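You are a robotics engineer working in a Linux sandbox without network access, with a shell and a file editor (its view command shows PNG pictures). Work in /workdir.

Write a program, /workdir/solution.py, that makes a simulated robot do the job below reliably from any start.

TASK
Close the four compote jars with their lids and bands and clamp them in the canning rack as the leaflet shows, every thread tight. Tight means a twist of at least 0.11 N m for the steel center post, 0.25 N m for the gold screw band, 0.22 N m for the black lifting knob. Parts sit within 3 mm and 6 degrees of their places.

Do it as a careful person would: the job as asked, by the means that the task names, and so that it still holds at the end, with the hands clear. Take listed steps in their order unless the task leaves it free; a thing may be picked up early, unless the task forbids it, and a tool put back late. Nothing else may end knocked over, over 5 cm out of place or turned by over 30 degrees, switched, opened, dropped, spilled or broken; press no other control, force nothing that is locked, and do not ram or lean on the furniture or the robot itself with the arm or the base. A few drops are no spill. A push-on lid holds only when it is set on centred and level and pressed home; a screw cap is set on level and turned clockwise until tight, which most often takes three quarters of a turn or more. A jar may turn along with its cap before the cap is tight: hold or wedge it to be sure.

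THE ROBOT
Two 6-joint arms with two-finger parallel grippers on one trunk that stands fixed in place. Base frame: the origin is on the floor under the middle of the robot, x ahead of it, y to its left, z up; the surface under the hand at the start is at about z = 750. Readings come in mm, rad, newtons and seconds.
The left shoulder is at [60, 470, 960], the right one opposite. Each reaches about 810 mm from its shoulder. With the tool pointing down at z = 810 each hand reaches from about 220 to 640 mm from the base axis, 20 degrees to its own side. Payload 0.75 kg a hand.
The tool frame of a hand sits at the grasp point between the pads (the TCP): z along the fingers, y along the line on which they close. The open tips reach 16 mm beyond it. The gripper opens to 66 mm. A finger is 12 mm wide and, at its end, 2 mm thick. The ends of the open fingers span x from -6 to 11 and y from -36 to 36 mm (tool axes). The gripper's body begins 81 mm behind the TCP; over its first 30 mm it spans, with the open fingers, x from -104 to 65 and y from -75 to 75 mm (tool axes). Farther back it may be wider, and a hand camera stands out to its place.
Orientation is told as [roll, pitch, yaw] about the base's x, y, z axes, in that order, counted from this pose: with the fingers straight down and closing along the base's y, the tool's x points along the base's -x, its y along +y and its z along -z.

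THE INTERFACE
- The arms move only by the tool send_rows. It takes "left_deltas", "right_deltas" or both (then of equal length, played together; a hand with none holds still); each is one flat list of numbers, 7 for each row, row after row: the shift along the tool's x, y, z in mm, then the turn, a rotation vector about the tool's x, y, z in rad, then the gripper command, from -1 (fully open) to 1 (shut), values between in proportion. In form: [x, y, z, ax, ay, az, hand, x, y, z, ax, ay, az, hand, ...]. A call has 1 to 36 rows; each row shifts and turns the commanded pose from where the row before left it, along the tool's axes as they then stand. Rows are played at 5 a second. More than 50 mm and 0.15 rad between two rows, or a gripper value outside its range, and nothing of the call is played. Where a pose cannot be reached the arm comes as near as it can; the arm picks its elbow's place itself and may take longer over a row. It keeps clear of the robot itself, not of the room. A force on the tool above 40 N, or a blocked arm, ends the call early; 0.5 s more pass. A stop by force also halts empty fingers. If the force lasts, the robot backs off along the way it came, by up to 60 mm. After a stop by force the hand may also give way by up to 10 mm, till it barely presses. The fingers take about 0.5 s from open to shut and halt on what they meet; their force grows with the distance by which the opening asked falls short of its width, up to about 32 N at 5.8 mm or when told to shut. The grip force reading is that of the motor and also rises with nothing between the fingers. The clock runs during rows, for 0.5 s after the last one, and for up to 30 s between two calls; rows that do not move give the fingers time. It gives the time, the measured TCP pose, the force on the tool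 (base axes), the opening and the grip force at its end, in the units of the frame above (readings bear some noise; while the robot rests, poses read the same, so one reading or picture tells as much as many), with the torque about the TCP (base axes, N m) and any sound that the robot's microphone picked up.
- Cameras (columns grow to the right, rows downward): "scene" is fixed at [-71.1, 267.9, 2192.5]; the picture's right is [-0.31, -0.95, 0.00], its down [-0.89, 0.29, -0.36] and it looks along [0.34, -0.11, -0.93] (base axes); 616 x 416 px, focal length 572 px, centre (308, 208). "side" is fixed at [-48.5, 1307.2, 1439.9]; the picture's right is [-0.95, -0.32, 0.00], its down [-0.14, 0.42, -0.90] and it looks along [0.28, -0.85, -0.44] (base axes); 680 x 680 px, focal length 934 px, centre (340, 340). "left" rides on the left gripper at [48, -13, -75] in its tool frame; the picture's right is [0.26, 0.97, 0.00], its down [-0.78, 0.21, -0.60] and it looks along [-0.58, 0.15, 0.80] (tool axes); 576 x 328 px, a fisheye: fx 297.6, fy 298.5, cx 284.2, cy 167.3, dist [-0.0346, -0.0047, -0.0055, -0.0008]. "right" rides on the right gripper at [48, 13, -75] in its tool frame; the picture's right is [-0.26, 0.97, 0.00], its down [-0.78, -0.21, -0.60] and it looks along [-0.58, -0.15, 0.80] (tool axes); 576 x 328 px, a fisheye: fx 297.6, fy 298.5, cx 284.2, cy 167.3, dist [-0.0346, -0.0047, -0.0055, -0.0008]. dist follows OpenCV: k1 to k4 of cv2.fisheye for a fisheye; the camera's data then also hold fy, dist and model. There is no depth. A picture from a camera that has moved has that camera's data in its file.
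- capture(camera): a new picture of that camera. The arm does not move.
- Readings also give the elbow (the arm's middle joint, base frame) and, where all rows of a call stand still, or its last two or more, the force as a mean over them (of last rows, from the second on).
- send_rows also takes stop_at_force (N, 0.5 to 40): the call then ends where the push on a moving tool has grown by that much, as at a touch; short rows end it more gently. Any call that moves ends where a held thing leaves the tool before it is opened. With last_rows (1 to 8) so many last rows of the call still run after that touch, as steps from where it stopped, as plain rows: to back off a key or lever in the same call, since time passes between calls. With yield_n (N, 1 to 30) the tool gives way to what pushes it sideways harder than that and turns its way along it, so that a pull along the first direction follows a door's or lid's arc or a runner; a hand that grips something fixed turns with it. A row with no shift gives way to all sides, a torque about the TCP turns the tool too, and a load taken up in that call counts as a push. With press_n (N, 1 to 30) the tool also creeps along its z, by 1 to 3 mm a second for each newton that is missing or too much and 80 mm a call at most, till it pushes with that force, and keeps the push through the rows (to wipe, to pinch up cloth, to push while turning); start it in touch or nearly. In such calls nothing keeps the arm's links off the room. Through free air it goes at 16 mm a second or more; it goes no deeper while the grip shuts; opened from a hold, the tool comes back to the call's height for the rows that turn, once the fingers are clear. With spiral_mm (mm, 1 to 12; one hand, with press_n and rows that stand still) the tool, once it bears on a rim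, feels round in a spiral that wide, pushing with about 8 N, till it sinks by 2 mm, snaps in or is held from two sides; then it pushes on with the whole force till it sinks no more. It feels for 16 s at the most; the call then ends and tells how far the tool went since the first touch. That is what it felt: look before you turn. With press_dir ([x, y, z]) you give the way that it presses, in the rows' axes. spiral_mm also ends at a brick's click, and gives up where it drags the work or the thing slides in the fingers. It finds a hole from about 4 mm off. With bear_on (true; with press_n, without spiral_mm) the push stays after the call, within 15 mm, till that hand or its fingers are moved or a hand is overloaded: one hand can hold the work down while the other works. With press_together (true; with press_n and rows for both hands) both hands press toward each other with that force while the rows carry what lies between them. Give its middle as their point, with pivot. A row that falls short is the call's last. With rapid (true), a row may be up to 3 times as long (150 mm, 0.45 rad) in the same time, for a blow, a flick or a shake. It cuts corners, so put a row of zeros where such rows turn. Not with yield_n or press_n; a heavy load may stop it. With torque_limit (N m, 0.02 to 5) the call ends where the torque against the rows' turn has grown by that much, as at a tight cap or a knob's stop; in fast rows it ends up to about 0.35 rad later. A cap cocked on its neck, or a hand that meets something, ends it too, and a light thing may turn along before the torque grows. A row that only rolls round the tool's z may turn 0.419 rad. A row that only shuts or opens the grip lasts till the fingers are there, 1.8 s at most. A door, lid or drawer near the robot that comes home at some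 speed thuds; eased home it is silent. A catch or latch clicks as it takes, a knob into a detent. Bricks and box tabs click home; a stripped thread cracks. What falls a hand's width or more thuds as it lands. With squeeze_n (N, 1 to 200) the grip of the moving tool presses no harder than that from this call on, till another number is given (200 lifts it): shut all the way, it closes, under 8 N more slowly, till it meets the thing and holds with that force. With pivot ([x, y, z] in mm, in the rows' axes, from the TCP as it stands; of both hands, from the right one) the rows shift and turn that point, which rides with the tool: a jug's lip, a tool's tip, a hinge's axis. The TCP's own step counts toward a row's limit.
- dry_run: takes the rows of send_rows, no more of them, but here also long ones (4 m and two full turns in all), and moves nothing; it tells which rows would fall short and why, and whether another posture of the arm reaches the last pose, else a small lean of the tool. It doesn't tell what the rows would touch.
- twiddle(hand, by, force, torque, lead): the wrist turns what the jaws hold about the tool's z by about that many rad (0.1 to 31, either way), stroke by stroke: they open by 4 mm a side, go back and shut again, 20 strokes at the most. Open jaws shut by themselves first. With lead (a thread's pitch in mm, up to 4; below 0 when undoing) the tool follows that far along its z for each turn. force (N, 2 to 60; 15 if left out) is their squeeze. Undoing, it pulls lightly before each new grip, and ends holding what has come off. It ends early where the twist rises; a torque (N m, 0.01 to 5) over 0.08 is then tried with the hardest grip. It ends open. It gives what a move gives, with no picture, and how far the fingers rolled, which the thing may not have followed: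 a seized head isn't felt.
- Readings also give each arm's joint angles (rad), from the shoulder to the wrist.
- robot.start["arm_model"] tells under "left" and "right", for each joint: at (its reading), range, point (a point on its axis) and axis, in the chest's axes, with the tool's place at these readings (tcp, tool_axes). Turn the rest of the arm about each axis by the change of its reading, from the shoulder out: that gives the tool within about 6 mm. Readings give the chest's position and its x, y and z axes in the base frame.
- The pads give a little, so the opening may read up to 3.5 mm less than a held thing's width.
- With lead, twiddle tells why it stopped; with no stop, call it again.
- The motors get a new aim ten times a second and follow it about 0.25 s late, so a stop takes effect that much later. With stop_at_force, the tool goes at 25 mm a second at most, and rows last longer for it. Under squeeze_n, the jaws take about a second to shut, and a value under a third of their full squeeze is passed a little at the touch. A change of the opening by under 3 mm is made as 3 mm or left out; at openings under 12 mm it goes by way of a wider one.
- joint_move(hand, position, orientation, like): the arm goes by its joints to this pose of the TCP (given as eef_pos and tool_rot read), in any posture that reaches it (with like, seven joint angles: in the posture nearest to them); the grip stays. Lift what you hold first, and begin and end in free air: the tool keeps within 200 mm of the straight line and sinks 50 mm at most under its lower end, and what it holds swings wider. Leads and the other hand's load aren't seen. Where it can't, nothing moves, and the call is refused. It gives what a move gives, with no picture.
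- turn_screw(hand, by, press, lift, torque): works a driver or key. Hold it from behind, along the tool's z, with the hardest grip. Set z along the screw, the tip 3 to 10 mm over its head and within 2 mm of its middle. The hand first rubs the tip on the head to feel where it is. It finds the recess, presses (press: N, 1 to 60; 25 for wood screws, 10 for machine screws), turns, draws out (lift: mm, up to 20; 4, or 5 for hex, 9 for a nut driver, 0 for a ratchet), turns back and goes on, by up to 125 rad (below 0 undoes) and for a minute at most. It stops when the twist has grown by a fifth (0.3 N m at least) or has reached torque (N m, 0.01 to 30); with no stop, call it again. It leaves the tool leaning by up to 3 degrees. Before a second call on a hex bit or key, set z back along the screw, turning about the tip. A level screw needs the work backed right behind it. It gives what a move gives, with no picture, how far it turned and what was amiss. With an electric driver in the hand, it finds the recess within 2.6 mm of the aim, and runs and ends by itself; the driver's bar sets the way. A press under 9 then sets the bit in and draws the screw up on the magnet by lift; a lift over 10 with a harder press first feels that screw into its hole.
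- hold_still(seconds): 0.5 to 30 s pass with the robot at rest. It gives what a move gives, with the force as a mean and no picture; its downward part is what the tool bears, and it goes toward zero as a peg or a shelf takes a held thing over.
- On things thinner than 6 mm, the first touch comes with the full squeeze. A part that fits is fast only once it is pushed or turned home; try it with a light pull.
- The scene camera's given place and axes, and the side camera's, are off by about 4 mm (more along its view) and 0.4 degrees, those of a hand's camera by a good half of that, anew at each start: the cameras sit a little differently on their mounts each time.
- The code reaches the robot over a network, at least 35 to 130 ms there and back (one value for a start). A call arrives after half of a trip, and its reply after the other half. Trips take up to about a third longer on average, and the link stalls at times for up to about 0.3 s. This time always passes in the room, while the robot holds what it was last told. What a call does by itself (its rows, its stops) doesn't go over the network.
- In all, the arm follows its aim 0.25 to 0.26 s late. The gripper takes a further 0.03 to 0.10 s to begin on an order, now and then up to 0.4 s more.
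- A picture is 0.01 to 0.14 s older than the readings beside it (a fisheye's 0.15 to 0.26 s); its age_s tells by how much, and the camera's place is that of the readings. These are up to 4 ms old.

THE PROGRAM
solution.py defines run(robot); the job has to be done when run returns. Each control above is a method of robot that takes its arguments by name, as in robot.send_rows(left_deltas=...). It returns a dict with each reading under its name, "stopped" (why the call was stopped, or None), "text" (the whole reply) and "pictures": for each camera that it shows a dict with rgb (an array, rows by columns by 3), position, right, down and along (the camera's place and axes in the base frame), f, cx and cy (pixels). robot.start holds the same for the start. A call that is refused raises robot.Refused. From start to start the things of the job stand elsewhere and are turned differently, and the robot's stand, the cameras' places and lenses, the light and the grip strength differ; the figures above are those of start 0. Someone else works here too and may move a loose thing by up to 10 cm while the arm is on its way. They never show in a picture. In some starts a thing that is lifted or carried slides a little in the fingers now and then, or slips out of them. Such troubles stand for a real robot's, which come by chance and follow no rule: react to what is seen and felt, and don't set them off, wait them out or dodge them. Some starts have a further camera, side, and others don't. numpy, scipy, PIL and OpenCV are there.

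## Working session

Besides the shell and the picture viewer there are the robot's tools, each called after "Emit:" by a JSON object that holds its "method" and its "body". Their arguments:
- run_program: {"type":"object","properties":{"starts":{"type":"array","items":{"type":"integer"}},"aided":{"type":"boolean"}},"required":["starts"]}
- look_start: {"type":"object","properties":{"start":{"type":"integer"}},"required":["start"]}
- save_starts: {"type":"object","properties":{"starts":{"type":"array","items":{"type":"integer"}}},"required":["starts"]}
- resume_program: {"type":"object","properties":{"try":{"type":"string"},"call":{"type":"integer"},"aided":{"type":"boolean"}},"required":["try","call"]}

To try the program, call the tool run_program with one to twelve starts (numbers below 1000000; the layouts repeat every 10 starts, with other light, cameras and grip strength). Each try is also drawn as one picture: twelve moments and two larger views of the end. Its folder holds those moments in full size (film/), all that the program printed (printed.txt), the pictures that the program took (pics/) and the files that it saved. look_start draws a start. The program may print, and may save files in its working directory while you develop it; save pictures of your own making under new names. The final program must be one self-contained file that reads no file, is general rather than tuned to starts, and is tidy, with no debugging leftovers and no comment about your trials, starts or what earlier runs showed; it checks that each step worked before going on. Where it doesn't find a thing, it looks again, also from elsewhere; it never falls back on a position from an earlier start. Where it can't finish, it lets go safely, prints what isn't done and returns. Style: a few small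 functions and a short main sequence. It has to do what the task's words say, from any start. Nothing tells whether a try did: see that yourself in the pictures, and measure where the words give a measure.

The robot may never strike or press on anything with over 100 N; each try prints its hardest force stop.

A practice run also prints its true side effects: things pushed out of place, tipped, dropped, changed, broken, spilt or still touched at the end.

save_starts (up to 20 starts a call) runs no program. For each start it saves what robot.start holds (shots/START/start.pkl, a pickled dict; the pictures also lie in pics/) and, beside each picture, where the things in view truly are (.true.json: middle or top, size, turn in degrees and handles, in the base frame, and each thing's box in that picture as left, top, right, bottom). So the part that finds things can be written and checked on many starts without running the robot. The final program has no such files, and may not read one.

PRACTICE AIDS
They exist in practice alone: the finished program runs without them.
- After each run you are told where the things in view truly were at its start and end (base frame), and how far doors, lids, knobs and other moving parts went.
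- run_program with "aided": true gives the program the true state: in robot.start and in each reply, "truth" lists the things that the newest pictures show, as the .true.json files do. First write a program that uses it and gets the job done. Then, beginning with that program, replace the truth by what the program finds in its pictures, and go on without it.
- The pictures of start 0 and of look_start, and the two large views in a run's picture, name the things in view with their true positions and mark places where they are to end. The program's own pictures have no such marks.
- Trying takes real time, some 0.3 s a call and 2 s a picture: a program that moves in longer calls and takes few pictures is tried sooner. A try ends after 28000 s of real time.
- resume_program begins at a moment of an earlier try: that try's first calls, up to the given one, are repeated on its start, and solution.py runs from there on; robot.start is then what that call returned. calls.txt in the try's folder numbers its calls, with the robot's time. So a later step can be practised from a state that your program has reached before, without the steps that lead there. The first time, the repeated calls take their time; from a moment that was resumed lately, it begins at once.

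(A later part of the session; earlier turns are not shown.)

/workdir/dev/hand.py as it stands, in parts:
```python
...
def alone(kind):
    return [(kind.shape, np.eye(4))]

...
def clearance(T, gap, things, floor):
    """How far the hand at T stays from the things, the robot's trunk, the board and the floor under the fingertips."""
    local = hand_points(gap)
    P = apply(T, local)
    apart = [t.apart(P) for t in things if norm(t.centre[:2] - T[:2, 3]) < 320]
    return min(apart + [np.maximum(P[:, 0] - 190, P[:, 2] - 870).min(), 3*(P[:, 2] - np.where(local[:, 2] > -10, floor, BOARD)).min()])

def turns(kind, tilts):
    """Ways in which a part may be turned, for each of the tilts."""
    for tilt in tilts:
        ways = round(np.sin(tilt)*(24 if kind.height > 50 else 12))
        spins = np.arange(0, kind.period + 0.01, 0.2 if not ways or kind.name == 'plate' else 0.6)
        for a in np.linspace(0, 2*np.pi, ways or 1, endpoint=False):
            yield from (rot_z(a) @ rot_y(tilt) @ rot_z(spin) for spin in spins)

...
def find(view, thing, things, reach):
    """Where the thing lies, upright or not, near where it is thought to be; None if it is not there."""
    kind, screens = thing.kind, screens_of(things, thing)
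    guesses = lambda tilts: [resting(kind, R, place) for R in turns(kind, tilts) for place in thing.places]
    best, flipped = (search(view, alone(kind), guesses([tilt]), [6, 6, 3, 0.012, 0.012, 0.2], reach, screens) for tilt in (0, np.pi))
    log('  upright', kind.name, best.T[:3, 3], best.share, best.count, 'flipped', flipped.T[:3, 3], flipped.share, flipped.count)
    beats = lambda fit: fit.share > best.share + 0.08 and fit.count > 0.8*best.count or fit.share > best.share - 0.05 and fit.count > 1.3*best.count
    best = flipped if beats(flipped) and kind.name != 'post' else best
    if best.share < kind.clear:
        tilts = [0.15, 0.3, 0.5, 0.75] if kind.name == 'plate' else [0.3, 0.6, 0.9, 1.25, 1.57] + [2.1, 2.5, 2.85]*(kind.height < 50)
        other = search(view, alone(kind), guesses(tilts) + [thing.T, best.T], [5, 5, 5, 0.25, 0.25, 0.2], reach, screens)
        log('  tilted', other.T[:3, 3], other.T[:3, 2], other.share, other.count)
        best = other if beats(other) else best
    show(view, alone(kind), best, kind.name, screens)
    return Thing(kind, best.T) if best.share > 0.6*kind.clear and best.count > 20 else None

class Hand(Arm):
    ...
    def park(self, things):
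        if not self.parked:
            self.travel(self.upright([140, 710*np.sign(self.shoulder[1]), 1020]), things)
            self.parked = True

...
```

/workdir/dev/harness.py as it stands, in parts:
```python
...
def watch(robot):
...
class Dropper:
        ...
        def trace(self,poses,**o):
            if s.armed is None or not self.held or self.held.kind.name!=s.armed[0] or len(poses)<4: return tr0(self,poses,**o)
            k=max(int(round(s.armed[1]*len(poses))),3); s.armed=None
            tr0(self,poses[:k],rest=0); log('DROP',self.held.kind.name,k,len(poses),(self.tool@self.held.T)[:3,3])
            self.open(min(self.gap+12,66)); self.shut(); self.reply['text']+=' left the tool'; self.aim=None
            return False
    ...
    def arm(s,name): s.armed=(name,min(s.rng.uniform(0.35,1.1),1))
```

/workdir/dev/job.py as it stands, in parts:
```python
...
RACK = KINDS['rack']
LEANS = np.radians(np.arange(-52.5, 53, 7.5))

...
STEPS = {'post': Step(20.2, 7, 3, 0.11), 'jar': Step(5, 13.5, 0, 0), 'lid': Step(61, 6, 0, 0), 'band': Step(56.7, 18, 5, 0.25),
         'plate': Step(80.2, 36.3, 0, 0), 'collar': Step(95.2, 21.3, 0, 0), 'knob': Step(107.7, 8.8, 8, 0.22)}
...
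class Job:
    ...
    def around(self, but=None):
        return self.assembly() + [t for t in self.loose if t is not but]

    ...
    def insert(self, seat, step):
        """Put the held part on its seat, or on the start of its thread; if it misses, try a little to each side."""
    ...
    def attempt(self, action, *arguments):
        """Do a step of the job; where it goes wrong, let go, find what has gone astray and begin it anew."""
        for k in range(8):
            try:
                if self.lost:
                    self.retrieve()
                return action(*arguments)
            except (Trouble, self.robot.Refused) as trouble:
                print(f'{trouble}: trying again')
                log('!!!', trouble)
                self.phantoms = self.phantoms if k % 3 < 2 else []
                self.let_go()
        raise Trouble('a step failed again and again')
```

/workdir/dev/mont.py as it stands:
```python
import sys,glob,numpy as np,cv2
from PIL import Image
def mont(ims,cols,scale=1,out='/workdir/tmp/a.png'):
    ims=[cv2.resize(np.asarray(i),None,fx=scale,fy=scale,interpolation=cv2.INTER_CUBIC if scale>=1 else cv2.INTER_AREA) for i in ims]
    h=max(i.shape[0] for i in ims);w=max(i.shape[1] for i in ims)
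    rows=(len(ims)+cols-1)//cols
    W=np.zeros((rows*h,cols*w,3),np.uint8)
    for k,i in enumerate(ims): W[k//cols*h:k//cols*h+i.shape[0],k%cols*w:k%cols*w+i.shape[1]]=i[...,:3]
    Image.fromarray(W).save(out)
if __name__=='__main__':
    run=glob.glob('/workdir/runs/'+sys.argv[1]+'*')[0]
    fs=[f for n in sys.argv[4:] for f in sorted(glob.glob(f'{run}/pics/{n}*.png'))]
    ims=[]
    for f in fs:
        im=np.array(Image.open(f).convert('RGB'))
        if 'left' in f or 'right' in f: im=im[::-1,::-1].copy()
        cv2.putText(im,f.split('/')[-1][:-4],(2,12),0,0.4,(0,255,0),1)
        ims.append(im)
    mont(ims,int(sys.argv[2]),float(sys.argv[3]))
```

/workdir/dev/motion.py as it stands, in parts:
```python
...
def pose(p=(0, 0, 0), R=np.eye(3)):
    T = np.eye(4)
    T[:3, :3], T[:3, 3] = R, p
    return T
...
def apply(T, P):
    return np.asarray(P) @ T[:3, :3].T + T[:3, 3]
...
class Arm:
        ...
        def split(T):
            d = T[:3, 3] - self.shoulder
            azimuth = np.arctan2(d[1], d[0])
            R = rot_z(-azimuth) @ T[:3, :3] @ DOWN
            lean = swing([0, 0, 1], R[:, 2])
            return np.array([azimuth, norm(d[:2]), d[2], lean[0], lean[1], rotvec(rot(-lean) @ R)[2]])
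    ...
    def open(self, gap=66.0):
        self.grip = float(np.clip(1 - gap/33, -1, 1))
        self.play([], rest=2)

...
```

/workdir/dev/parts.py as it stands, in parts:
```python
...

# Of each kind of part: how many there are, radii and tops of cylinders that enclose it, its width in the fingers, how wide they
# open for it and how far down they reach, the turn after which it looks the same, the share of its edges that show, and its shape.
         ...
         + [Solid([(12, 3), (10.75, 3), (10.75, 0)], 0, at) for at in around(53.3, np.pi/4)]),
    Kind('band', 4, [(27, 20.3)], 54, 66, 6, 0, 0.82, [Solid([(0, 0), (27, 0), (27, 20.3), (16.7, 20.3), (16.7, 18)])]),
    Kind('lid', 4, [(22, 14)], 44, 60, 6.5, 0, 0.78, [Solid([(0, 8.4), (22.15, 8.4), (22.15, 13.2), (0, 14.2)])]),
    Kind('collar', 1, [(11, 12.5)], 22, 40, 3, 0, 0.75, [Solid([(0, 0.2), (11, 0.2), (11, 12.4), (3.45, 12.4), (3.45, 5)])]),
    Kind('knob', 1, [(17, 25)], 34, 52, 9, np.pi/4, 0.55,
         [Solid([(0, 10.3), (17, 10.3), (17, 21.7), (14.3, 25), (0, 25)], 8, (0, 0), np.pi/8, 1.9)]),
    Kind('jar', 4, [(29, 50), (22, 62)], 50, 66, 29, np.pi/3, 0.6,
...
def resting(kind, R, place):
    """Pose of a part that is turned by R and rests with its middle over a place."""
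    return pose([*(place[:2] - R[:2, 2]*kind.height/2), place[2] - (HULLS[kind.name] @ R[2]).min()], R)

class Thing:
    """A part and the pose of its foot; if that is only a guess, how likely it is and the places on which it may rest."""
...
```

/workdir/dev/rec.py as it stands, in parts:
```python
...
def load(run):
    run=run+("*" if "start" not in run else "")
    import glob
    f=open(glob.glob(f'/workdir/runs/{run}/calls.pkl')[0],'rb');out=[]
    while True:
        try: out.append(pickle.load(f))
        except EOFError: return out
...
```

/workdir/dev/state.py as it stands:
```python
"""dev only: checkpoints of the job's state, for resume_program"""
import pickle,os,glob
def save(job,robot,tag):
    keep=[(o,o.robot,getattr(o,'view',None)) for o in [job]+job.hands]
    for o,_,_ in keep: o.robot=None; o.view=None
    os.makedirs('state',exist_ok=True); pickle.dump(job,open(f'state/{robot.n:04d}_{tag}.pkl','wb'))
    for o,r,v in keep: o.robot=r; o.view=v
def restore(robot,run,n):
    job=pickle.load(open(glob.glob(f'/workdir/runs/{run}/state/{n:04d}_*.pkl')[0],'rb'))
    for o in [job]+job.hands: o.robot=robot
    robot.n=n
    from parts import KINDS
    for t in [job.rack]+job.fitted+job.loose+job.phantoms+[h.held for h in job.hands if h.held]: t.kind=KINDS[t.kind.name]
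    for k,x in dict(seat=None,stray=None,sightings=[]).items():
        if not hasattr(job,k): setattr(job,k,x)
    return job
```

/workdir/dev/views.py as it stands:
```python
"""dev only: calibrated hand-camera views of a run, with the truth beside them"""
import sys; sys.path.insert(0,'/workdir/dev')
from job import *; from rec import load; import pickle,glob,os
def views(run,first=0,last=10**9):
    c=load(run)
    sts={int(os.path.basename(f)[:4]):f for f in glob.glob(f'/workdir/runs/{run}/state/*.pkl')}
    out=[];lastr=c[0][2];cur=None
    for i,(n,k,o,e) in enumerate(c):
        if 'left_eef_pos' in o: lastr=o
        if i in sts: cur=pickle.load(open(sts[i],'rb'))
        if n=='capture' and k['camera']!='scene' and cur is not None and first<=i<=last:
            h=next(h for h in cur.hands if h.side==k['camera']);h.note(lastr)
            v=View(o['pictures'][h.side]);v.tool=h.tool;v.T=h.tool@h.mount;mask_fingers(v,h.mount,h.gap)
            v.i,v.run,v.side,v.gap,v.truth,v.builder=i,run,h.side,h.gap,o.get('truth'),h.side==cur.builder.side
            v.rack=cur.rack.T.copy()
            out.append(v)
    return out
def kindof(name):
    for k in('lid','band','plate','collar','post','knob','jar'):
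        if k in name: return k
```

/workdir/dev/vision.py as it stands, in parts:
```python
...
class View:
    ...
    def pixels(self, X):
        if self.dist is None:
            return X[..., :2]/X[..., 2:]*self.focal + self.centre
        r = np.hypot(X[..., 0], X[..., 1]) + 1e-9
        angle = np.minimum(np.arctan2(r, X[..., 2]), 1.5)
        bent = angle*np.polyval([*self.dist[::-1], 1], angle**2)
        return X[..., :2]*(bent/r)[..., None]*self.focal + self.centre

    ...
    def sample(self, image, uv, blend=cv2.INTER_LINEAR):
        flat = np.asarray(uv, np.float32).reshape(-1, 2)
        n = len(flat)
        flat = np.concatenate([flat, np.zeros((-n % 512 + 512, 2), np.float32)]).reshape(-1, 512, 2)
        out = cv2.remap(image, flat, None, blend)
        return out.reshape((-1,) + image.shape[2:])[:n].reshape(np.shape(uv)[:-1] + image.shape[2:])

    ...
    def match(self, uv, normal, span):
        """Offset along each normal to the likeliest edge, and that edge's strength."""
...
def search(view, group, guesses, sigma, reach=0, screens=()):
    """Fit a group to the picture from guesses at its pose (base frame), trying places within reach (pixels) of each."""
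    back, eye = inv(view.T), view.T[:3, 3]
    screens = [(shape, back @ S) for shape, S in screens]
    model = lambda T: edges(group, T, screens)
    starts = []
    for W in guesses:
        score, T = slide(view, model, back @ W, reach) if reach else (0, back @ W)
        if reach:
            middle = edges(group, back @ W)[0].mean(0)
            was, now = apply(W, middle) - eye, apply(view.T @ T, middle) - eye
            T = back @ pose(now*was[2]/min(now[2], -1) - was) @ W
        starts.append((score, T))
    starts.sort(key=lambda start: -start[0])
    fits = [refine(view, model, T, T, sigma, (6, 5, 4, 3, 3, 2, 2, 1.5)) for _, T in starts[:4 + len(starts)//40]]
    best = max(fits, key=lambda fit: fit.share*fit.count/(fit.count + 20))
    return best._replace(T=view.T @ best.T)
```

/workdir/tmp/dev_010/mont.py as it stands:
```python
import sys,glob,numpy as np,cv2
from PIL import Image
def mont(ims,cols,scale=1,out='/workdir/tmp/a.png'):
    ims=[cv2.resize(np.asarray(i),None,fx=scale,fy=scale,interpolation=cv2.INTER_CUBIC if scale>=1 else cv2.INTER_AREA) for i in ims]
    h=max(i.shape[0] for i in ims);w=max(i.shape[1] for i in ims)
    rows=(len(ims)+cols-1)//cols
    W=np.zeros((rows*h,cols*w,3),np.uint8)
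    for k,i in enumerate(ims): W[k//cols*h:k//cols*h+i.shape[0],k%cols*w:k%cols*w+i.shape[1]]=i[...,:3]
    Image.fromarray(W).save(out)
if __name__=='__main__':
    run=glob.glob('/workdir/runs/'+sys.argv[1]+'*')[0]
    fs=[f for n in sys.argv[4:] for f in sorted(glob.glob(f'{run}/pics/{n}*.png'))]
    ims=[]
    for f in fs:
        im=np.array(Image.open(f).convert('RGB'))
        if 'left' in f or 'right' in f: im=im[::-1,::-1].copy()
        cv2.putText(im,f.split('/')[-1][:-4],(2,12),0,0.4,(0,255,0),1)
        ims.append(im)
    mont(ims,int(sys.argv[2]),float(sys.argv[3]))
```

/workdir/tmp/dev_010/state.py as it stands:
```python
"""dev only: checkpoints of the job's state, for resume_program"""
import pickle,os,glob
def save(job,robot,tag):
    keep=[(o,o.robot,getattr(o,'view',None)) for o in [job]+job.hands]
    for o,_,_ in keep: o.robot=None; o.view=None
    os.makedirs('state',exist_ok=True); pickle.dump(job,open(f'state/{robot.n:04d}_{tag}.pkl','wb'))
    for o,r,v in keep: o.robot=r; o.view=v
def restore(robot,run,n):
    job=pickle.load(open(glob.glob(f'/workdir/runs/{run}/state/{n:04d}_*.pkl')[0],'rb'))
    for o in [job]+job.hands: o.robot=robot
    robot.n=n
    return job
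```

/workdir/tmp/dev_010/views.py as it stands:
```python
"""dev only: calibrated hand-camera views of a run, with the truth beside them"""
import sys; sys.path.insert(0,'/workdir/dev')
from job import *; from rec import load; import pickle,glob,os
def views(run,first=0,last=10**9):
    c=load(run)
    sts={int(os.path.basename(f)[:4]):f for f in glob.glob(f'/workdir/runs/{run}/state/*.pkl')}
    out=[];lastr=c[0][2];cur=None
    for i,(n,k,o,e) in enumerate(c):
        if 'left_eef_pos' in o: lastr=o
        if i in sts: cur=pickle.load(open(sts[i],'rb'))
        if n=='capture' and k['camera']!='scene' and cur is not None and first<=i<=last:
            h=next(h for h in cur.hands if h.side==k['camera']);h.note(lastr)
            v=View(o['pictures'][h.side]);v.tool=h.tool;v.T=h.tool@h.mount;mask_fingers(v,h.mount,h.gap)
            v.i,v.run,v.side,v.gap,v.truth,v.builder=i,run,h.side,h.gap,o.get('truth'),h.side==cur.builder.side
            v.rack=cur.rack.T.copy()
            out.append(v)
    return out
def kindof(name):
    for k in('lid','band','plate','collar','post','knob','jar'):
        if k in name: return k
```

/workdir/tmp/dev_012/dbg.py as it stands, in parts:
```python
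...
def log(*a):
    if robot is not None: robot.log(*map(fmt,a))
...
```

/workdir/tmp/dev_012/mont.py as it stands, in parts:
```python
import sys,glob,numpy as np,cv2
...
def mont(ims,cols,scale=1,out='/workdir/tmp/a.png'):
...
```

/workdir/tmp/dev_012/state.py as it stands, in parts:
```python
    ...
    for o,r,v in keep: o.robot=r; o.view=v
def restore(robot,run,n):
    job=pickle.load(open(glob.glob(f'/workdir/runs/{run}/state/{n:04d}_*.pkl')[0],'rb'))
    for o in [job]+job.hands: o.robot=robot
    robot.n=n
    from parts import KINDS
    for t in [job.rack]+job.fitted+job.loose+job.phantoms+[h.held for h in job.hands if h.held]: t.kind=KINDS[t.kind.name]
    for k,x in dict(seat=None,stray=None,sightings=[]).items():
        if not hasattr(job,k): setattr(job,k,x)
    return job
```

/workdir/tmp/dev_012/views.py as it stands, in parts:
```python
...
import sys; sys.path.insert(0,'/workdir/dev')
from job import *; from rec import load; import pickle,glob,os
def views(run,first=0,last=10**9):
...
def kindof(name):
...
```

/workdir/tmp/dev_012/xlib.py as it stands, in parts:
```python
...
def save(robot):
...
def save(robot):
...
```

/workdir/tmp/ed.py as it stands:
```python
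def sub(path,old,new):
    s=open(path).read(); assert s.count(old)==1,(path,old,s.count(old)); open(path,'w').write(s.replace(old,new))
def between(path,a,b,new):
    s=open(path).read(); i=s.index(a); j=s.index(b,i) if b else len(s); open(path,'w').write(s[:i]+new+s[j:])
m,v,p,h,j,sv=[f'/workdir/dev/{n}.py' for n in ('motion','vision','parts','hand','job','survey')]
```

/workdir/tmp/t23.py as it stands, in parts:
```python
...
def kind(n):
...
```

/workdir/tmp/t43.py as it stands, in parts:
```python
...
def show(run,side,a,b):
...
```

Emit:
{"method": "run_program", "body": {"starts": [51,54], "aided": true}}

```text
start 51: the program ran to its end; ended at 310 s after 288 calls; force stops 0; side effects: none; picture: runs/014_start51/film.png
truly, at the start (base frame, mm): apple compote jar middle [282.0, 340.0, 793.0], turned 81.0 degrees; glass jar lid middle [260.0, 118.0, 765.0], turned -123.0 degrees; blueberry compote jar middle [297.0, 263.0, 793.0], turned 95.0 degrees; glass jar lid middle [296.0, -159.0, 769.0], turned -87.0 degrees; apple compote jar middle [291.0, 468.0, 793.0], turned 3.0 degrees; glass jar lid middle [542.0, -189.0, 769.0], turned -26.0 degrees; blueberry compote jar middle [540.0, 270.0, 793.0], turned -104.0 degrees; glass jar lid middle [502.0, -273.0, 769.0], turned 74.0 degrees; hold-down plate middle [521.0, 460.0, 769.0], turned -139.0 degrees; red collar middle [525.0, 12.0, 768.0], turned -18.0 degrees; steel center post middle [328.0, 70.0, 810.0], turned -90.0 degrees; gold screw band middle [421.0, -92.0, 772.0], turned -105.0 degrees; gold screw band middle [283.0, -304.0, 768.0], turned 0.0 degrees; gold screw band middle [418.0, -176.0, 772.0], turned -90.0 degrees; gold screw band middle [363.0, -271.0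, 772.0], turned 25.0 degrees; black lifting knob middle [427.0, -6.0, 774.0], turned 0.0 degrees
truly, at the end (base frame, mm): apple compote jar middle [282.0, 340.0, 793.0], turned 81.0 degrees; glass jar lid middle [260.0, 118.0, 765.0], turned -123.0 degrees; blueberry compote jar middle [297.0, 263.0, 793.0], turned 95.0 degrees; glass jar lid middle [296.0, -159.0, 769.0], turned -87.0 degrees; apple compote jar middle [291.0, 468.0, 793.0], turned 3.0 degrees; glass jar lid middle [542.0, -189.0, 769.0], turned -26.0 degrees; blueberry compote jar middle [540.0, 270.0, 793.0], turned -104.0 degrees; glass jar lid middle [377.0, -153.0, 769.0], turned -27.0 degrees; hold-down plate middle [521.0, 460.0, 769.0], turned -139.0 degrees; red collar middle [525.0, 12.0, 768.0], turned -18.0 degrees; steel center post middle [328.0, 70.0, 810.0], turned -90.0 degrees; gold screw band middle [421.0, -92.0, 772.0], turned -105.0 degrees; gold screw band middle [283.0, -304.0, 768.0], turned 0.0 degrees; gold screw band middle [454.0, -189.0, 772.0], turned -9.0 degrees; gold screw band middle [363.0, -271.0, 772.0], turned 25.0 degrees; black lifting knob middle [326.0, -53.0, 774.0], turned 59.0 degrees
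/workdir/dev/vision.py:217: RuntimeWarning: Mean of empty slice.
  middle = edges(group, back @ W)[0].mean(0)
  ret = um.true_divide(

start 54: the program ran to its end; ended at 304 s after 286 calls; force stops 0; side effects: none; picture: runs/014_start54/film.png
truly, at the start (base frame, mm): apple compote jar middle [488.0, 130.0, 793.0], turned -80.0 degrees; glass jar lid middle [307.0, -27.0, 764.0], turned 20.0 degrees; blueberry compote jar middle [428.0, 214.0, 793.0], turned -157.0 degrees; glass jar lid middle [461.0, -179.0, 769.0], turned 103.0 degrees; apple compote jar middle [333.0, 369.0, 793.0], turned -119.0 degrees; glass jar lid middle [347.0, -405.0, 769.0], turned 11.0 degrees; blueberry compote jar middle [377.0, 107.0, 793.0], turned -130.0 degrees; glass jar lid middle [309.0, -195.0, 765.0], turned 171.0 degrees; hold-down plate middle [549.0, 342.0, 769.0], turned 90.0 degrees; red collar middle [308.0, -105.0, 762.0], turned -155.0 degrees; steel center post middle [378.0, -80.0, 810.0], turned -90.0 degrees; gold screw band middle [547.0, -388.0, 772.0], turned 146.0 degrees; gold screw band middle [452.0, -274.0, 772.0], turned 17.0 degrees; gold screw band middle [455.0, -354.0, 772.0], turned 1.0 degrees; gold screw band middle [544.0, -257.0, 772.0], turned 161.0 degrees; black lifting knob middle [611.0, -285.0, 774.0], turned 5.0 degrees
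truly, at the end (base frame, mm): apple compote jar middle [488.0, 130.0, 793.0], turned -80.0 degrees; glass jar lid middle [307.0, -27.0, 764.0], turned 20.0 degrees; blueberry compote jar middle [428.0, 214.0, 793.0], turned -157.0 degrees; glass jar lid middle [442.0, -174.0, 769.0], turned 116.0 degrees; apple compote jar middle [333.0, 369.0, 793.0], turned -119.0 degrees; glass jar lid middle [347.0, -405.0, 769.0], turned 11.0 degrees; blueberry compote jar middle [377.0, 107.0, 793.0], turned -130.0 degrees; glass jar lid middle [309.0, -195.0, 765.0], turned 171.0 degrees; hold-down plate middle [549.0, 342.0, 769.0], turned 90.0 degrees; red collar middle [308.0, -105.0, 762.0], turned -155.0 degrees; steel center post middle [378.0, -80.0, 810.0], turned -90.0 degrees; gold screw band middle [547.0, -388.0, 772.0], turned 146.0 degrees; gold screw band middle [421.0, -263.0, 772.0], turned -49.0 degrees; gold screw band middle [456.0, -353.0, 772.0], turned 2.0 degrees; gold screw band middle [544.0, -257.0, 772.0], turned 161.0 degrees; black lifting knob middle [486.0, -229.0, 774.0], turned -148.0 degrees
/workdir/dev/vision.py:217: RuntimeWarning: Mean of empty slice.
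  middle = edges(group, back @ W)[0].mean(0)
  ret = um.true_divide(
```

```bash
cd /workdir; grep -v 'settled\|travel\|survey' runs/014_start51/log.txt | cut -c1-200 | head -90; grep 'FIND\|!!!' runs/014_start54/log.txt
```

```text
[26] calibrated [1.08 0.10 -0.34 -2.91 -0.74 -2.27 -1.17 -0.37 0.20 2.91 -0.67 -0.45] [473.0 129.3 -0.00] rms 0.69 mount [45.4 -9.86 -74.1] [51.5 16.5 -79.5]
[30]   upright lid [506.1 -273.5 760.4] 0.67 55 flipped [505.8 -273.5 782.4] 0.68 56
[30]   tilted [506.4 -273.4 760.3] [-0.07 -0.01 1.00] 0.76 61
[30]   FIND lid [ 506. -273.  767.] t4 TRUE [502.0, -273.0, 769.0] t 0 
[32]   again [0.08 -0.76 2.88] 0.54 43
[48]   gripped False 42.80 [-2.59 -2.45 21.2] [0.10 0.10 0.50]
[49] cands 2
[51] drop at [365.7 -133.9 869.0] [0.46 -0.52 -0.72]
[56] lost lid [365.5 -133.9 807.0] [ 377. -154.  769.]0.82 [ 365. -134.  769.]0.00 [ 505. -272.  769.]0.47 [ 419. -174.  769.]0.37 [ 457. -200.  769.]0.09 [ 378. -154.  769.]0.41
[58]   upright lid [381.4 -152.1 749.4] 0.45 37 flipped [379.9 -153.4 779.7] 0.77 63
[58]   tilted [379.9 -153.3 779.8] [0.01 -0.01 -1.00] 0.77 63
[58]   FIND lid [ 380. -153.  773.] t180 TRUE [377.0, -153.0, 769.0] t 180 
[68]   upright band [423.4 -178.8 763.0] 0.93 139 flipped [423.2 -178.8 783.6] 0.92 99
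[68]   FIND band [ 423. -179.  773.] t0 TRUE [420.0, -178.0, 772.0] t 0 
[70]   again [-0.16 1.08 1.45] 0.91 136
[82]   gripped True 51.20 [-3.45 -0.28 20.2] [2.50 1.00 0.10]
[83] cands 2
[85] drop at [456.4 -188.5 863.4] [0.41 -0.57 -0.71]
[90] lost band [454.4 -189.1 810.1] [ 456. -198.  772.]0.94 [ 454. -189.  772.]0.00 [ 406. -182.  772.]0.76 [ 444. -146.  772.]0.23 [ 494. -162.  772.]0.10 [ 455. -190.  772.]0.61
[92]   upright band [456.8 -189.6 763.0] 0.64 97 flipped [456.9 -189.5 783.4] 0.88 96
[92]   FIND band [ 457. -190.  773.] t180 TRUE [454.0, -189.0, 772.0] t 180 
[102]   upright knob [432.2 -6.07 763.0] 0.52 53 flipped [432.6 -5.89 793.7] 0.49 34
[102]   tilted [432.8 -5.92 761.6] [-0.01 0.00 1.00] 0.55 55
[102]   FIND knob [432.  -6. 775.] t0 TRUE [427.0, -6.0, 774.0] t 0 
[104]   again [-1.67 0.59 0.11] 0.50 47
[114]   gripped True 32.40 [10.8 0.66 21.1] [0.20 -0.40 -0.40]
[115] cands 2
[117] drop at [336.1 -56.2 916.2] [-0.58 0.39 -0.71]
[122] lost knob [336.4 -55.1 812.5] [327. -56. 774.]0.94 [336. -55. 774.]0.00 [419. -12. 774.]0.66 [454.   5. 786.]0.08 [285. -58. 774.]0.04 [326. -54. 774.]0.46
[125]   upright knob [331.5 -53.4 759.0] 0.49 50 flipped [332.1 -53.9 787.9] 0.61 43
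[125]   FIND knob [332. -54. 775.] t180 TRUE [326.0, -53.0, 774.0] t 180 
[136]   upright plate [525.8 459.6 761.4] 0.91 162 flipped [nan nan nan] 0.00 0
[136]   FIND plate [526. 460. 769.] t0 TRUE [521.0, 460.0, 769.0] t 0 
[147] dry 0 790 195 left hand would fall short: row 1 (row 1: the arm would meet the robot's body; short by 11.0 mm and 0.052 rad; no clear posture reaches the last pose from here; it does with the to
[158] dry 0 830 180 left hand would fall short: row 1 (row 1: the arm would meet the robot's body; short by 17.0 mm and 0.087 rad; no clear posture reaches the last pose from here)
[172] dry 0 880 135 every row is in reach
[186] dry 0 940 135 every row is in reach
[196] dry 150 790 195 left hand would fall short: row 1 (row 1: the arm would meet the robot's body; short by 14.0 mm and 0.052 rad; no clear posture reaches the last pose from here; it does with the 
[207] dry 150 830 180 left hand would fall short: row 1 (row 1: the arm would meet the robot's body; short by 22.0 mm and 0.105 rad; no clear posture reaches the last pose from here)
[221] dry 150 880 135 every row is in reach
[235] dry 150 940 135 every row is in reach
[245] dry 300 790 195 left hand would fall short: row 1 (row 1: the arm would meet the robot's body; short by 19.0 mm and 0.052 rad; no clear posture reaches the last pose from here; it does with the 
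[256] dry 300 830 180 left hand would fall short: row 1 (row 1: the arm would meet the robot's body; short by 31.0 mm and 0.087 rad; no clear posture reaches the last pose from here)
[270] dry 300 880 135 every row is in reach
[284] dry 300 940 135 every row is in reach
[285] dry -150 790 330 left hand would fall short: row 1 (row 1: the arm is stretched; short by 140.0 mm and 0.698 rad; no clear posture reaches the last pose from here)
[286] dry -150 830 330 left hand would fall short: row 1 (row 1: the arm is stretched; short by 128.0 mm and 0.716 rad; no clear posture reaches the last pose from here)
[287] dry -150 880 330 left hand would fall short: row 1 (row 1: the arm is stretched; short by 118.0 mm and 0.768 rad; no clear posture reaches the last pose from here)
[288] dry -150 940 330 left hand would fall short: row 1 (row 1: the arm is stretched; short by 112.0 mm and 0.82 rad; no clear posture reaches the last pose from here)
[288] === done t=336
[30]   FIND lid [ 458. -176.  769.] t0 TRUE [461.0, -179.0, 769.0] t 0 
[50]   FIND lid [ 440. -171.  764.] t0 TRUE [442.0, -174.0, 769.0] t 180 WRONG
[60]   FIND band [ 450. -271.  773.] t1 TRUE [452.0, -274.0, 772.0] t 0 
[88]   FIND band [ 420. -260.  773.] t180 TRUE [421.0, -263.0, 772.0] t 180 
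[98]   FIND knob [ 609. -281.  774.] t0 TRUE [611.0, -285.0, 774.0] t 0 
[124]   FIND knob [ 483. -226.  775.] t180 TRUE [486.0, -229.0, 774.0] t 180 
[134]   FIND plate [542. 347. 767.] t0 TRUE [549.0, 342.0, 769.0] t 0 WRONG
```

```bash
cd /workdir; cat > tmp/t51.py <<'E'
import sys; sys.path.insert(0,'/workdir/dev')
from views import *
from mont import mont
ims=[]
for run,rng in (('014_start51',[(58,66),(92,99),(125,132)]),('014_start54',[(50,58),(88,95),(124,131)])):
  vs=views(run)
  for (a,b),name in zip(rng,('lid','band','knob')):
    for v in [v for v in vs if a<=v.i<=b][:4]:
        tr=[t for t in v.truth if kindof(t['name'])==name and t['tilt']>170]
        if not tr: continue
        uv=v.pixels(apply(inv(v.T),tr[0]['centre']));u,w=np.round(uv).astype(int)
        im=np.pad(v.rgb,((90,90),(90,90),(0,0)))[w+10:w+170,u+10:u+170]
        ims.append(cv2.resize((255*(im[::-1,::-1]/255.)**.7).astype(np.uint8),None,fx=1.6,fy=1.6,interpolation=cv2.INTER_CUBIC))
print(len(ims));mont(ims,6,1)
E
python3 tmp/t51.py
```

```text
24
```

View /workdir/tmp/a.png

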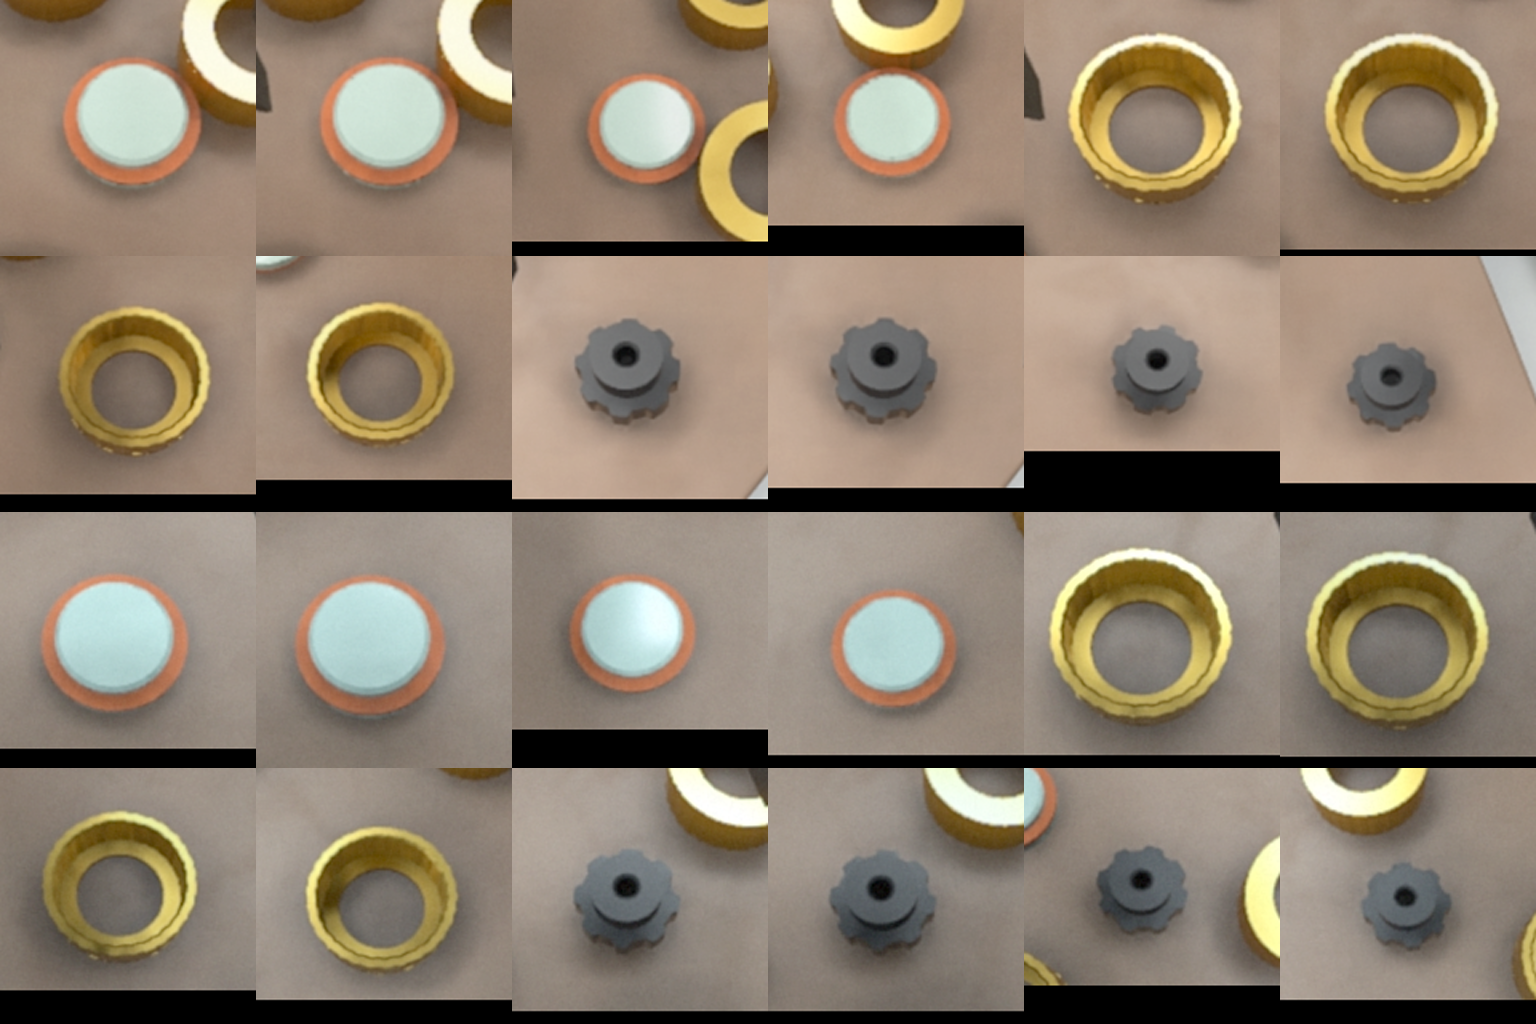

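```bash
cd /workdir; cat > tmp/t52.py <<'E'
import sys; sys.path.insert(0,'/workdir/dev')
from views import *
from scipy.ndimage import maximum_filter
data={}
for run,rng in (('014_start51',[(58,66),(92,99),(125,132)]),('014_start54',[(50,58),(88,95),(124,131)])):
  vs=views(run)
  for (a,b),name in zip(rng,('lid','band','knob')):
    for v in [v for v in vs if a<=v.i<=b][:4]:
        tr=[t for t in v.truth if kindof(t['name'])==name and t['tilt']>170]
        k=KINDS[name];c=np.array(tr[0]['centre'])
        fit=search(v,alone(k),[resting(k,R,np.r_[c[:2],BOARD]) for R in turns(k,[np.pi])],[6,6,.3,.005,.005,.2],20)
        data.setdefault(name,[]).append((v,fit))
for name,L in data.items():
    rs=np.arange(2,29,.25);zs=np.arange(-2,22,.5);S=np.zeros((len(rs),len(zs)))
    a=np.linspace(0,2*np.pi,48,endpoint=False);C=np.c_[np.cos(a),np.sin(a),0*a];D=np.c_[-np.sin(a),np.cos(a),0*a]
    for v,fit in L:
        T=inv(v.T)@fit.T
        for i,r in enumerate(rs):
            for jx,z in enumerate(zs):
                uv,n=v.trace(apply(T,C*r+[0,0,z]),D@T[:3,:3].T)
                g=norm(v.sample(v.slope[0],uv)*n[:,:1]+v.sample(v.slope[1],uv)*n[:,1:],axis=1)
                S[i,jx]+=np.mean(g/(g+10))/len(L)
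    pk=np.argwhere((S==maximum_filter(S,5))&(S>.3))
    print(name,[round(f.share,2) for _,f in L],sorted([(round(S[i,j],2),rs[i],zs[j]) for i,j in pk],reverse=True)[:9])
E
python3 tmp/t52.py | sed 's/np.float64//g'
```

```text
lid [(0.48), (0.48), (0.59), (0.51), (0.55), (0.54), (0.57), (0.59)] [((0.78), (18.0), (5.5)), ((0.62), (22.75), (9.5)), ((0.59), (22.25), (15.5)), ((0.48), (24.75), (21.0))]
band [(0.83), (0.83), (0.86), (0.9), (0.88), (0.9), (0.8), (0.9)] [((0.77), (27.0), (0.0)), ((0.77), (24.25), (1.5)), ((0.74), (23.25), (-1.5)), ((0.72), (17.0), (18.5)), ((0.71), (26.25), (7.0)), ((0.65), (27.75), (10.0)), ((0.59), (24.0), (21.0)), ((0.55), (22.5), (16.5)), ((0.47), (18.5), (7.5))]
knob [(0.59), (0.54), (0.56), (0.54), (0.57), (0.57), (0.66), (0.55)] [((0.8), (3.5), (1.0)), ((0.53), (16.75), (12.0)), ((0.48), (11.25), (-1.5)), ((0.47), (9.25), (18.5)), ((0.47), (7.75), (15.0)), ((0.42), (12.75), (1.0))]
```

```bash
cd /workdir; cat > tmp/t53.py <<'E'
exec(open('tmp/t52.py').read().split('for name,L')[0])
import itertools
def test(name,shape,L):
    f=[search(v,[(shape,np.eye(4))],[fit.T],[3,3,.5,.005,.005,.2]) for v,fit in L];return np.mean([x.share for x in f]),np.mean([x.count for x in f])
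k=KINDS['lid'];R=[]
for rb,rt,zg,rg in itertools.product((17.3,17.8,18.2),(16.3,16.8,17.3),(6,7.1),(21.7,22.15)):
    R.append((test('lid',k.shape+[Solid([(0,0),(rt,0),(rb,zg),(rg,zg),(rg+1,zg-.01)])],data['lid']),rb,rt,zg,rg))
print(sorted(R,reverse=True)[:5]);R=[]
for rb,zb,zg,rg in itertools.product((17.3,17.8,18.2),(2,3.5,5,7),(6,7.1,8.4),(21.7,22.15)):
    R.append((test('lid',[Solid([(0,zb),(rb,zb),(rb+1,zb-.01)]),Solid([(0,zg),(rg,zg),(rg+1,zg-.01)])],data['lid']),rb,zb,zg,rg))
print(sorted(R,reverse=True)[:5]);R=[]
for ri in (23,23.4,23.8,24.2):
    R.append((test('band',[Solid([(ri,5),(ri,0),(27,0),(27,20.3),(16.7,20.3),(16.7,18)])],data['band']),ri))
print(sorted(R,reverse=True)[:5]);R=[]
for rb,rh in itertools.product((10.5,11,11.5,12),(3.2,3.5)):
    R.append((test('knob',KINDS['knob'].shape+[Solid([(rh,4),(rh,0),(rb,0),(rb,10.3)])],data['knob']),rb,rh))
print(sorted(R,reverse=True)[:5]);R=[]
E
python3 tmp/t53.py | sed 's/np.float64//g;s/\([0-9]\.[0-9][0-9]\)[0-9]*/\1/g'
```

```text
[(((0.62), (129.5)), 17.3, 16.3, 7.1, 22.15), (((0.59), (122.0)), 17.3, 17.3, 6, 22.15), (((0.59), (127.12)), 17.8, 16.3, 7.1, 22.15), (((0.58), (121.5)), 17.3, 16.8, 6, 22.15), (((0.58), (120.25)), 17.3, 16.8, 7.1, 22.15)]
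[(((0.94), (101.75)), 17.8, 2, 6, 22.15), (((0.93), (95.62)), 17.3, 2, 6, 22.15), (((0.82), (89.25)), 17.8, 3.5, 7.1, 22.15), (((0.81), (83.37)), 17.3, 2, 7.1, 22.15), (((0.80), (87.0)), 17.8, 3.5, 6, 22.15)]
[(((0.79), (133.62)), 23.8), (((0.78), (130.75)), 24.2), (((0.76), (127.5)), 23.4), (((0.72), (122.0)), 23)]
[(((0.58), (69.25)), 11, 3.5), (((0.54), (64.37)), 11, 3.2), (((0.51), (57.0)), 10.5, 3.5), (((0.48), (57.37)), 11.5, 3.5), (((0.48), (53.62)), 10.5, 3.2)]
```

```bash
cd /workdir; cat > tmp/e6.py <<'E'
import sys; sys.path.insert(0,'/workdir/tmp')
from ed import *
sub(p,"# Of each kind of part: how many",'''def underside(radius, z):
    """A ring that shows only from below."""
    return Solid([(0, z), (radius, z), (radius + 0.1, z - 0.001)])

# Of each kind of part: how many''')
sub(p,"[Solid([(0, 0), (27, 0), (27, 20.3), (16.7, 20.3), (16.7, 18)])]","[Solid([(23.8, 5), (23.8, 0), (27, 0), (27, 20.3), (16.7, 20.3), (16.7, 18)])]")
sub(p,"0.78, [Solid([(0, 8.4), (22.15, 8.4), (22.15, 13.2), (0, 14.2)])]),","0.78,\n         [Solid([(22.1, 7.9), (22.15, 8.4), (22.15, 13.2), (0, 14.2)]), underside(22.15, 6), underside(17.6, 2)]),")
sub(p,"np.pi/8, 1.9)]),","np.pi/8, 1.9), Solid([(3.5, 4), (3.5, 0), (11, 0), (11, 10.3)])]),")
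sub(v,"        if reach:\n            middle","        if score:\n            middle")
between(h,"    best, flipped = (search","    show(view, alone(kind), best",'''    best = search(view, alone(kind), guesses([0]), [6, 6, 3, 0.012, 0.012, 0.2], reach, screens)
    log('  upright', kind.name, best.T[:3, 3], best.share, best.count)
    flips = kind.name in ('lid', 'band', 'knob')
    tilts = [0.15, 0.3, 0.5, 0.75] if kind.name == 'plate' else [0.3, 0.6, 0.9, 1.25, 1.57] + [2.1, 2.5, 2.85]*flips
    for tilts, slack in [([np.pi], 0.012)]*flips + [(tilts, 0.25)]:
        if best.share < kind.clear or slack < 0.1:
            fit = search(view, alone(kind), guesses(tilts) + [thing.T, best.T]*(slack > 0.1), [5, 5, 4, slack, slack, 0.2], reach, screens)
            log('  tilted', fit.T[:3, 3], fit.T[:3, 2], fit.share, fit.count)
            if fit.share > best.share + 0.08 and fit.count > 0.8*best.count or fit.share > best.share - 0.05 and fit.count > 1.3*best.count:
                best = fit
''')
sub(h,"np.maximum(P[:, 0] - 190, P[:, 2] - 870).min()","np.maximum(P[:, 0] - 205, P[:, 0] + P[:, 2] - 1015).min()")
E
python3 tmp/e6.py; cat > tmp/mk_find.py <<'E'
import sys,re; sys.path.insert(0,'/workdir/dev')
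from views import *
out=[]
for run in sorted(glob.glob('/workdir/runs/013_*'))+sorted(glob.glob('/workdir/runs/014_*')):
    want={}
    for l in open(run+'/log.txt'):
        m=re.match(r'\[(\d+)\]   upright (\w+) \[(\S+) (\S+) (\S+)\]',l)
        if m: want[int(m[1])]=(m[2],np.array([float(m[3]),float(m[4]),float(m[5])]))
    c=load(os.path.basename(run))
    for v in views(os.path.basename(run)):
        if v.i in want and v.truth:
            name,p=want[v.i];tr=[t for t in v.truth if kindof(t['name'])==name and norm(np.array(t['centre'])[:2]-p[:2])<45 and t['centre'][2]<800 and t['centre'][2]>700]
            if tr: out.append(dict(run=v.run,i=v.i,name=name,pic=c[v.i][2]['pictures'][v.side],T=v.T,free=v.free,true=min(tr,key=lambda t:norm(np.array(t['centre'])[:2]-p[:2]))))
pickle.dump(out,open('/workdir/tmp/find_set.pkl','wb'));print(len(out))
E
python3 tmp/mk_find.py; cat > tmp/t54.py <<'E'
import sys; sys.path.insert(0,'/workdir/dev')
from views import *
import hand as H,time
from multiprocessing import Pool
cv2.setNumThreads(1)
D=pickle.load(open('/workdir/tmp/find_set.pkl','rb'))
def one(n):
    d=D[n];v=View(d['pic']);v.T=d['T'];v.free=d['free'];k=KINDS[d['name']];c=np.array(d['true']['centre']);L=[]
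    H.log=lambda *a:L.append(a[-2:]);t0=time.time()
    t=find(v,Thing(k,pose([*(c[:2]+np.random.default_rng(n).normal(0,5,2)),BOARD])),[],60)
    return d['name'],d['run'],d['i'],None if t is None else (t.centre-c,np.degrees(t.tilt)),d['true']['tilt'],L,time.time()-t0
if __name__=='__main__':
  R=Pool(2).map(one,[n for n in range(len(D)) if len(sys.argv)<2 or D[n]['name'] in sys.argv[1:]])
  for name in KINDS:
    r=[x for x in R if x[0]==name]
    if not r: continue
    print(name,len(r),'upright share',np.percentile([x[5][0][0] for x in r if x[4]<3],[0,10,50,90]).round(2),'time',np.mean([x[6] for x in r]).round(2))
    for x in r:
        if x[3] is None or norm(x[3][0][:2])>9 or abs(x[3][0][2])>4.5 or abs(x[3][1]-x[4])>6: print('   ',x[1][-2:],x[2],x[3] and (x[3][0].round(1),round(x[3][1])),x[4],[(round(float(a),2),b) for a,b in x[5]])
E
export OMP_NUM_THREADS=1 OPENBLAS_NUM_THREADS=1; time python3 tmp/t54.py
```

```text
Traceback (most recent call last):
  File "/workdir/tmp/mk_find.py", line 10, in <module>
    for v in views(os.path.basename(run)):
             ~~~~~^^^^^^^^^^^^^^^^^^^^^^^
  File "/workdir/dev/views.py", line 10, in views
    if i in sts: cur=pickle.load(open(sts[i],'rb'))
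                     ~~~~~~~~~~~^^^^^^^^^^^^^^^^^^^
TypeError: Kind.__new__() takes 10 positional arguments but 11 were given
Traceback (most recent call last):
  File "/workdir/tmp/t54.py", line 6, in <module>
    D=pickle.load(open('/workdir/tmp/find_set.pkl','rb'))
                  ~~~~^^^^^^^^^^^^^^^^^^^^^^^^^^^^^^^^^^
FileNotFoundError: [Errno 2] No such file or directory: '/workdir/tmp/find_set.pkl'

real	0m0.332s
user	0m0.295s
sys	0m0.036s
```

```bash
cd /workdir; python3 - <<'E'
import sys; sys.path.insert(0,'/workdir/tmp')
from ed import *
s='/workdir/dev/state.py'
between(s,"def restore",None,'''def load_state(path):
    from parts import KINDS
    class K:
        def __new__(cls,*a): return KINDS[a[0]]
    class U(pickle.Unpickler):
        def find_class(s,m,n): return K if n=='Kind' else super().find_class(m,n)
    return U(open(path,'rb')).load()
def restore(robot,run,n):
    job=load_state(glob.glob(f'/workdir/runs/{run}/state/{n:04d}_*.pkl')[0])
    for o in [job]+job.hands: o.robot=robot
    robot.n=n
    for k,x in dict(seat=None,lost=None,fitting=None,sightings=[]).items():
        if not hasattr(job,k): setattr(job,k,x)
    for h in job.hands:
        for k,x in dict(lost=None,width=0).items():
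            if not hasattr(h,k): setattr(h,k,x)
    return job
''')
sub('/workdir/dev/views.py',"cur=pickle.load(open(sts[i],'rb'))","cur=state.load_state(sts[i])")
sub('/workdir/dev/views.py',"import pickle,glob,os","import pickle,glob,os,state")
E
python3 tmp/mk_find.py; export OMP_NUM_THREADS=1 OPENBLAS_NUM_THREADS=1; time python3 tmp/t54.py
```

```text
221
plate 11 upright share [0.89 0.89 0.92 0.95] time 0.18
band 55 upright share [0.85 0.89 0.95 0.96] time 0.15
    45 626 (array([-10.1,  -1.7,   1.1]), 0) 0 [(0.97, 148), (0.2, 34)]
    45 662 (array([-9.7, -0.6,  0.8]), 1) 0 [(0.96, 117), (0.56, 78)]
    45 763 (array([-10.5,  -0.8,   1.4]), 1) 0 [(0.92, 137), (0.2, 33)]
lid 61 upright share [0.67 0.77 0.79 0.81] time 0.23
    40 263 (array([ 6.4, -3.7, -3. ]), 20) 34 [(0.57, 45), (0.39, 61), (0.77, 62)]
    41 260 (array([ 5.7, -2.8, -2.7]), 21) 33 [(0.42, 34), (0.31, 49), (0.73, 53)]
    42 344 (array([-3.3, -1. , -1. ]), 27) 33 [(0.63, 51), (0.46, 71), (0.82, 55)]
    45 220 (array([-8.3,  2.4, -3.1]), 22) 34 [(0.44, 36), (0.32, 50), (0.81, 59)]
    45 269 (array([-6.7,  2.2, -1.8]), 23) 31 [(0.51, 42), (0.33, 52), (0.76, 54)]
    45 313 (array([-9.5, -0.5,  0.5]), 0) 0 [(0.79, 64), (0.57, 89)]
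    45 374 (array([-11. ,  -1.2,  -1.4]), 35) 36 [(0.36, 29), (0.29, 46), (0.81, 69)]
collar 14 upright share [0.84 0.84 0.94 0.95] time 0.05
knob 15 upright share [0.52 0.56 0.58 0.62] time 0.28
jar 63 upright share [0.5  0.58 0.66 0.76] time 0.59
    40 220 (array([10. ,  8.8,  1.4]), 91) 90 [(0.25, 44), (0.72, 126)]
    45 99 (array([-9.4,  1.8, -2.9]), 0) 0 [(0.62, 120)]
    45 127 (array([-9.5, -2.5, -2.2]), 0) 0 [(0.78, 150)]Traceback (most recent call last):
  File "/workdir/tmp/t54.py", line 17, in <module>
    print(name,len(r),'upright share',np.percentile([x[5][0][0] for x in r if x[4]<3],[0,10,50,90]).round(2),'time',np.mean([x[6] for x in r]).round(2))
                                      ~~~~~~~~~~~~~^^^^^^^^^^^^^^^^^^^^^^^^^^^^^^^^^^^^^^^^^^^^^^^^
    return _quantile_unchecked(
        a, q, axis, out, overwrite_input, method, keepdims, weights)
    return _ureduce(a,
                    func=_quantile_ureduce_func,
    ...<5 lines>...
                    overwrite_input=overwrite_input,
                    method=method)
    r = func(a, **kwargs)
    result = _quantile(arr,
                       quantiles=q,
    ...<2 lines>...
                       out=out,
                       weights=wgt)
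    slices_having_nans = np.isnan(arr[-1, ...])
                                  ~~~^^^^^^^^^
IndexError: index -1 is out of bounds for axis 0 with size 0

real	0m42.807s
user	1m14.584s
sys	0m1.394s
```

```bash
cd /workdir
cat > solution.py <<'E'
import sys; sys.path.insert(0,'/workdir/dev')
from job import *; from rec import *; import dbg, traceback, state, harness, builtins
def run(robot):
    robot=dbg.robot=Rec(robot)
    import job as J; J.print=lambda *a: log('  print',*a)
    try: main(robot)
    except Exception: log(traceback.format_exc()); print(traceback.format_exc()[-200:])
def main(robot):
    harness.watch(robot);d=harness.Dropper(robot,np.random.default_rng(int(robot.start['pictures']['scene']['rgb'].sum())))
    job=Job(robot);job.attempt(job.prepare);state.save(job,robot,'prepared')
    job.attempt(job.bring_rack)
    for name in list(STEPS)[:3]:
        for k in range(KINDS[name].count):
            state.save(job,robot,name);d.arm(name)
            try: job.attempt(job.fit,name)
            except Trouble as t: log('GAVE UP',t);print('gave up',name);job.lost=job.seat=None
    for h in job.hands: h.park(job.around())
    log('=== done')
E
sed -i 's/for k in range(8):\n            try:/XX/' dev/job.py; python3 - <<'E'
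import sys; sys.path.insert(0,'/workdir/tmp')
from ed import *
sub(j,"        for k in range(8):\n            try:","        for k in range(ATTEMPTS):\n            try:")
sub(j,"LEANS = np","ATTEMPTS = 4\nLEANS = np")
E
```

```text
(no output)
```

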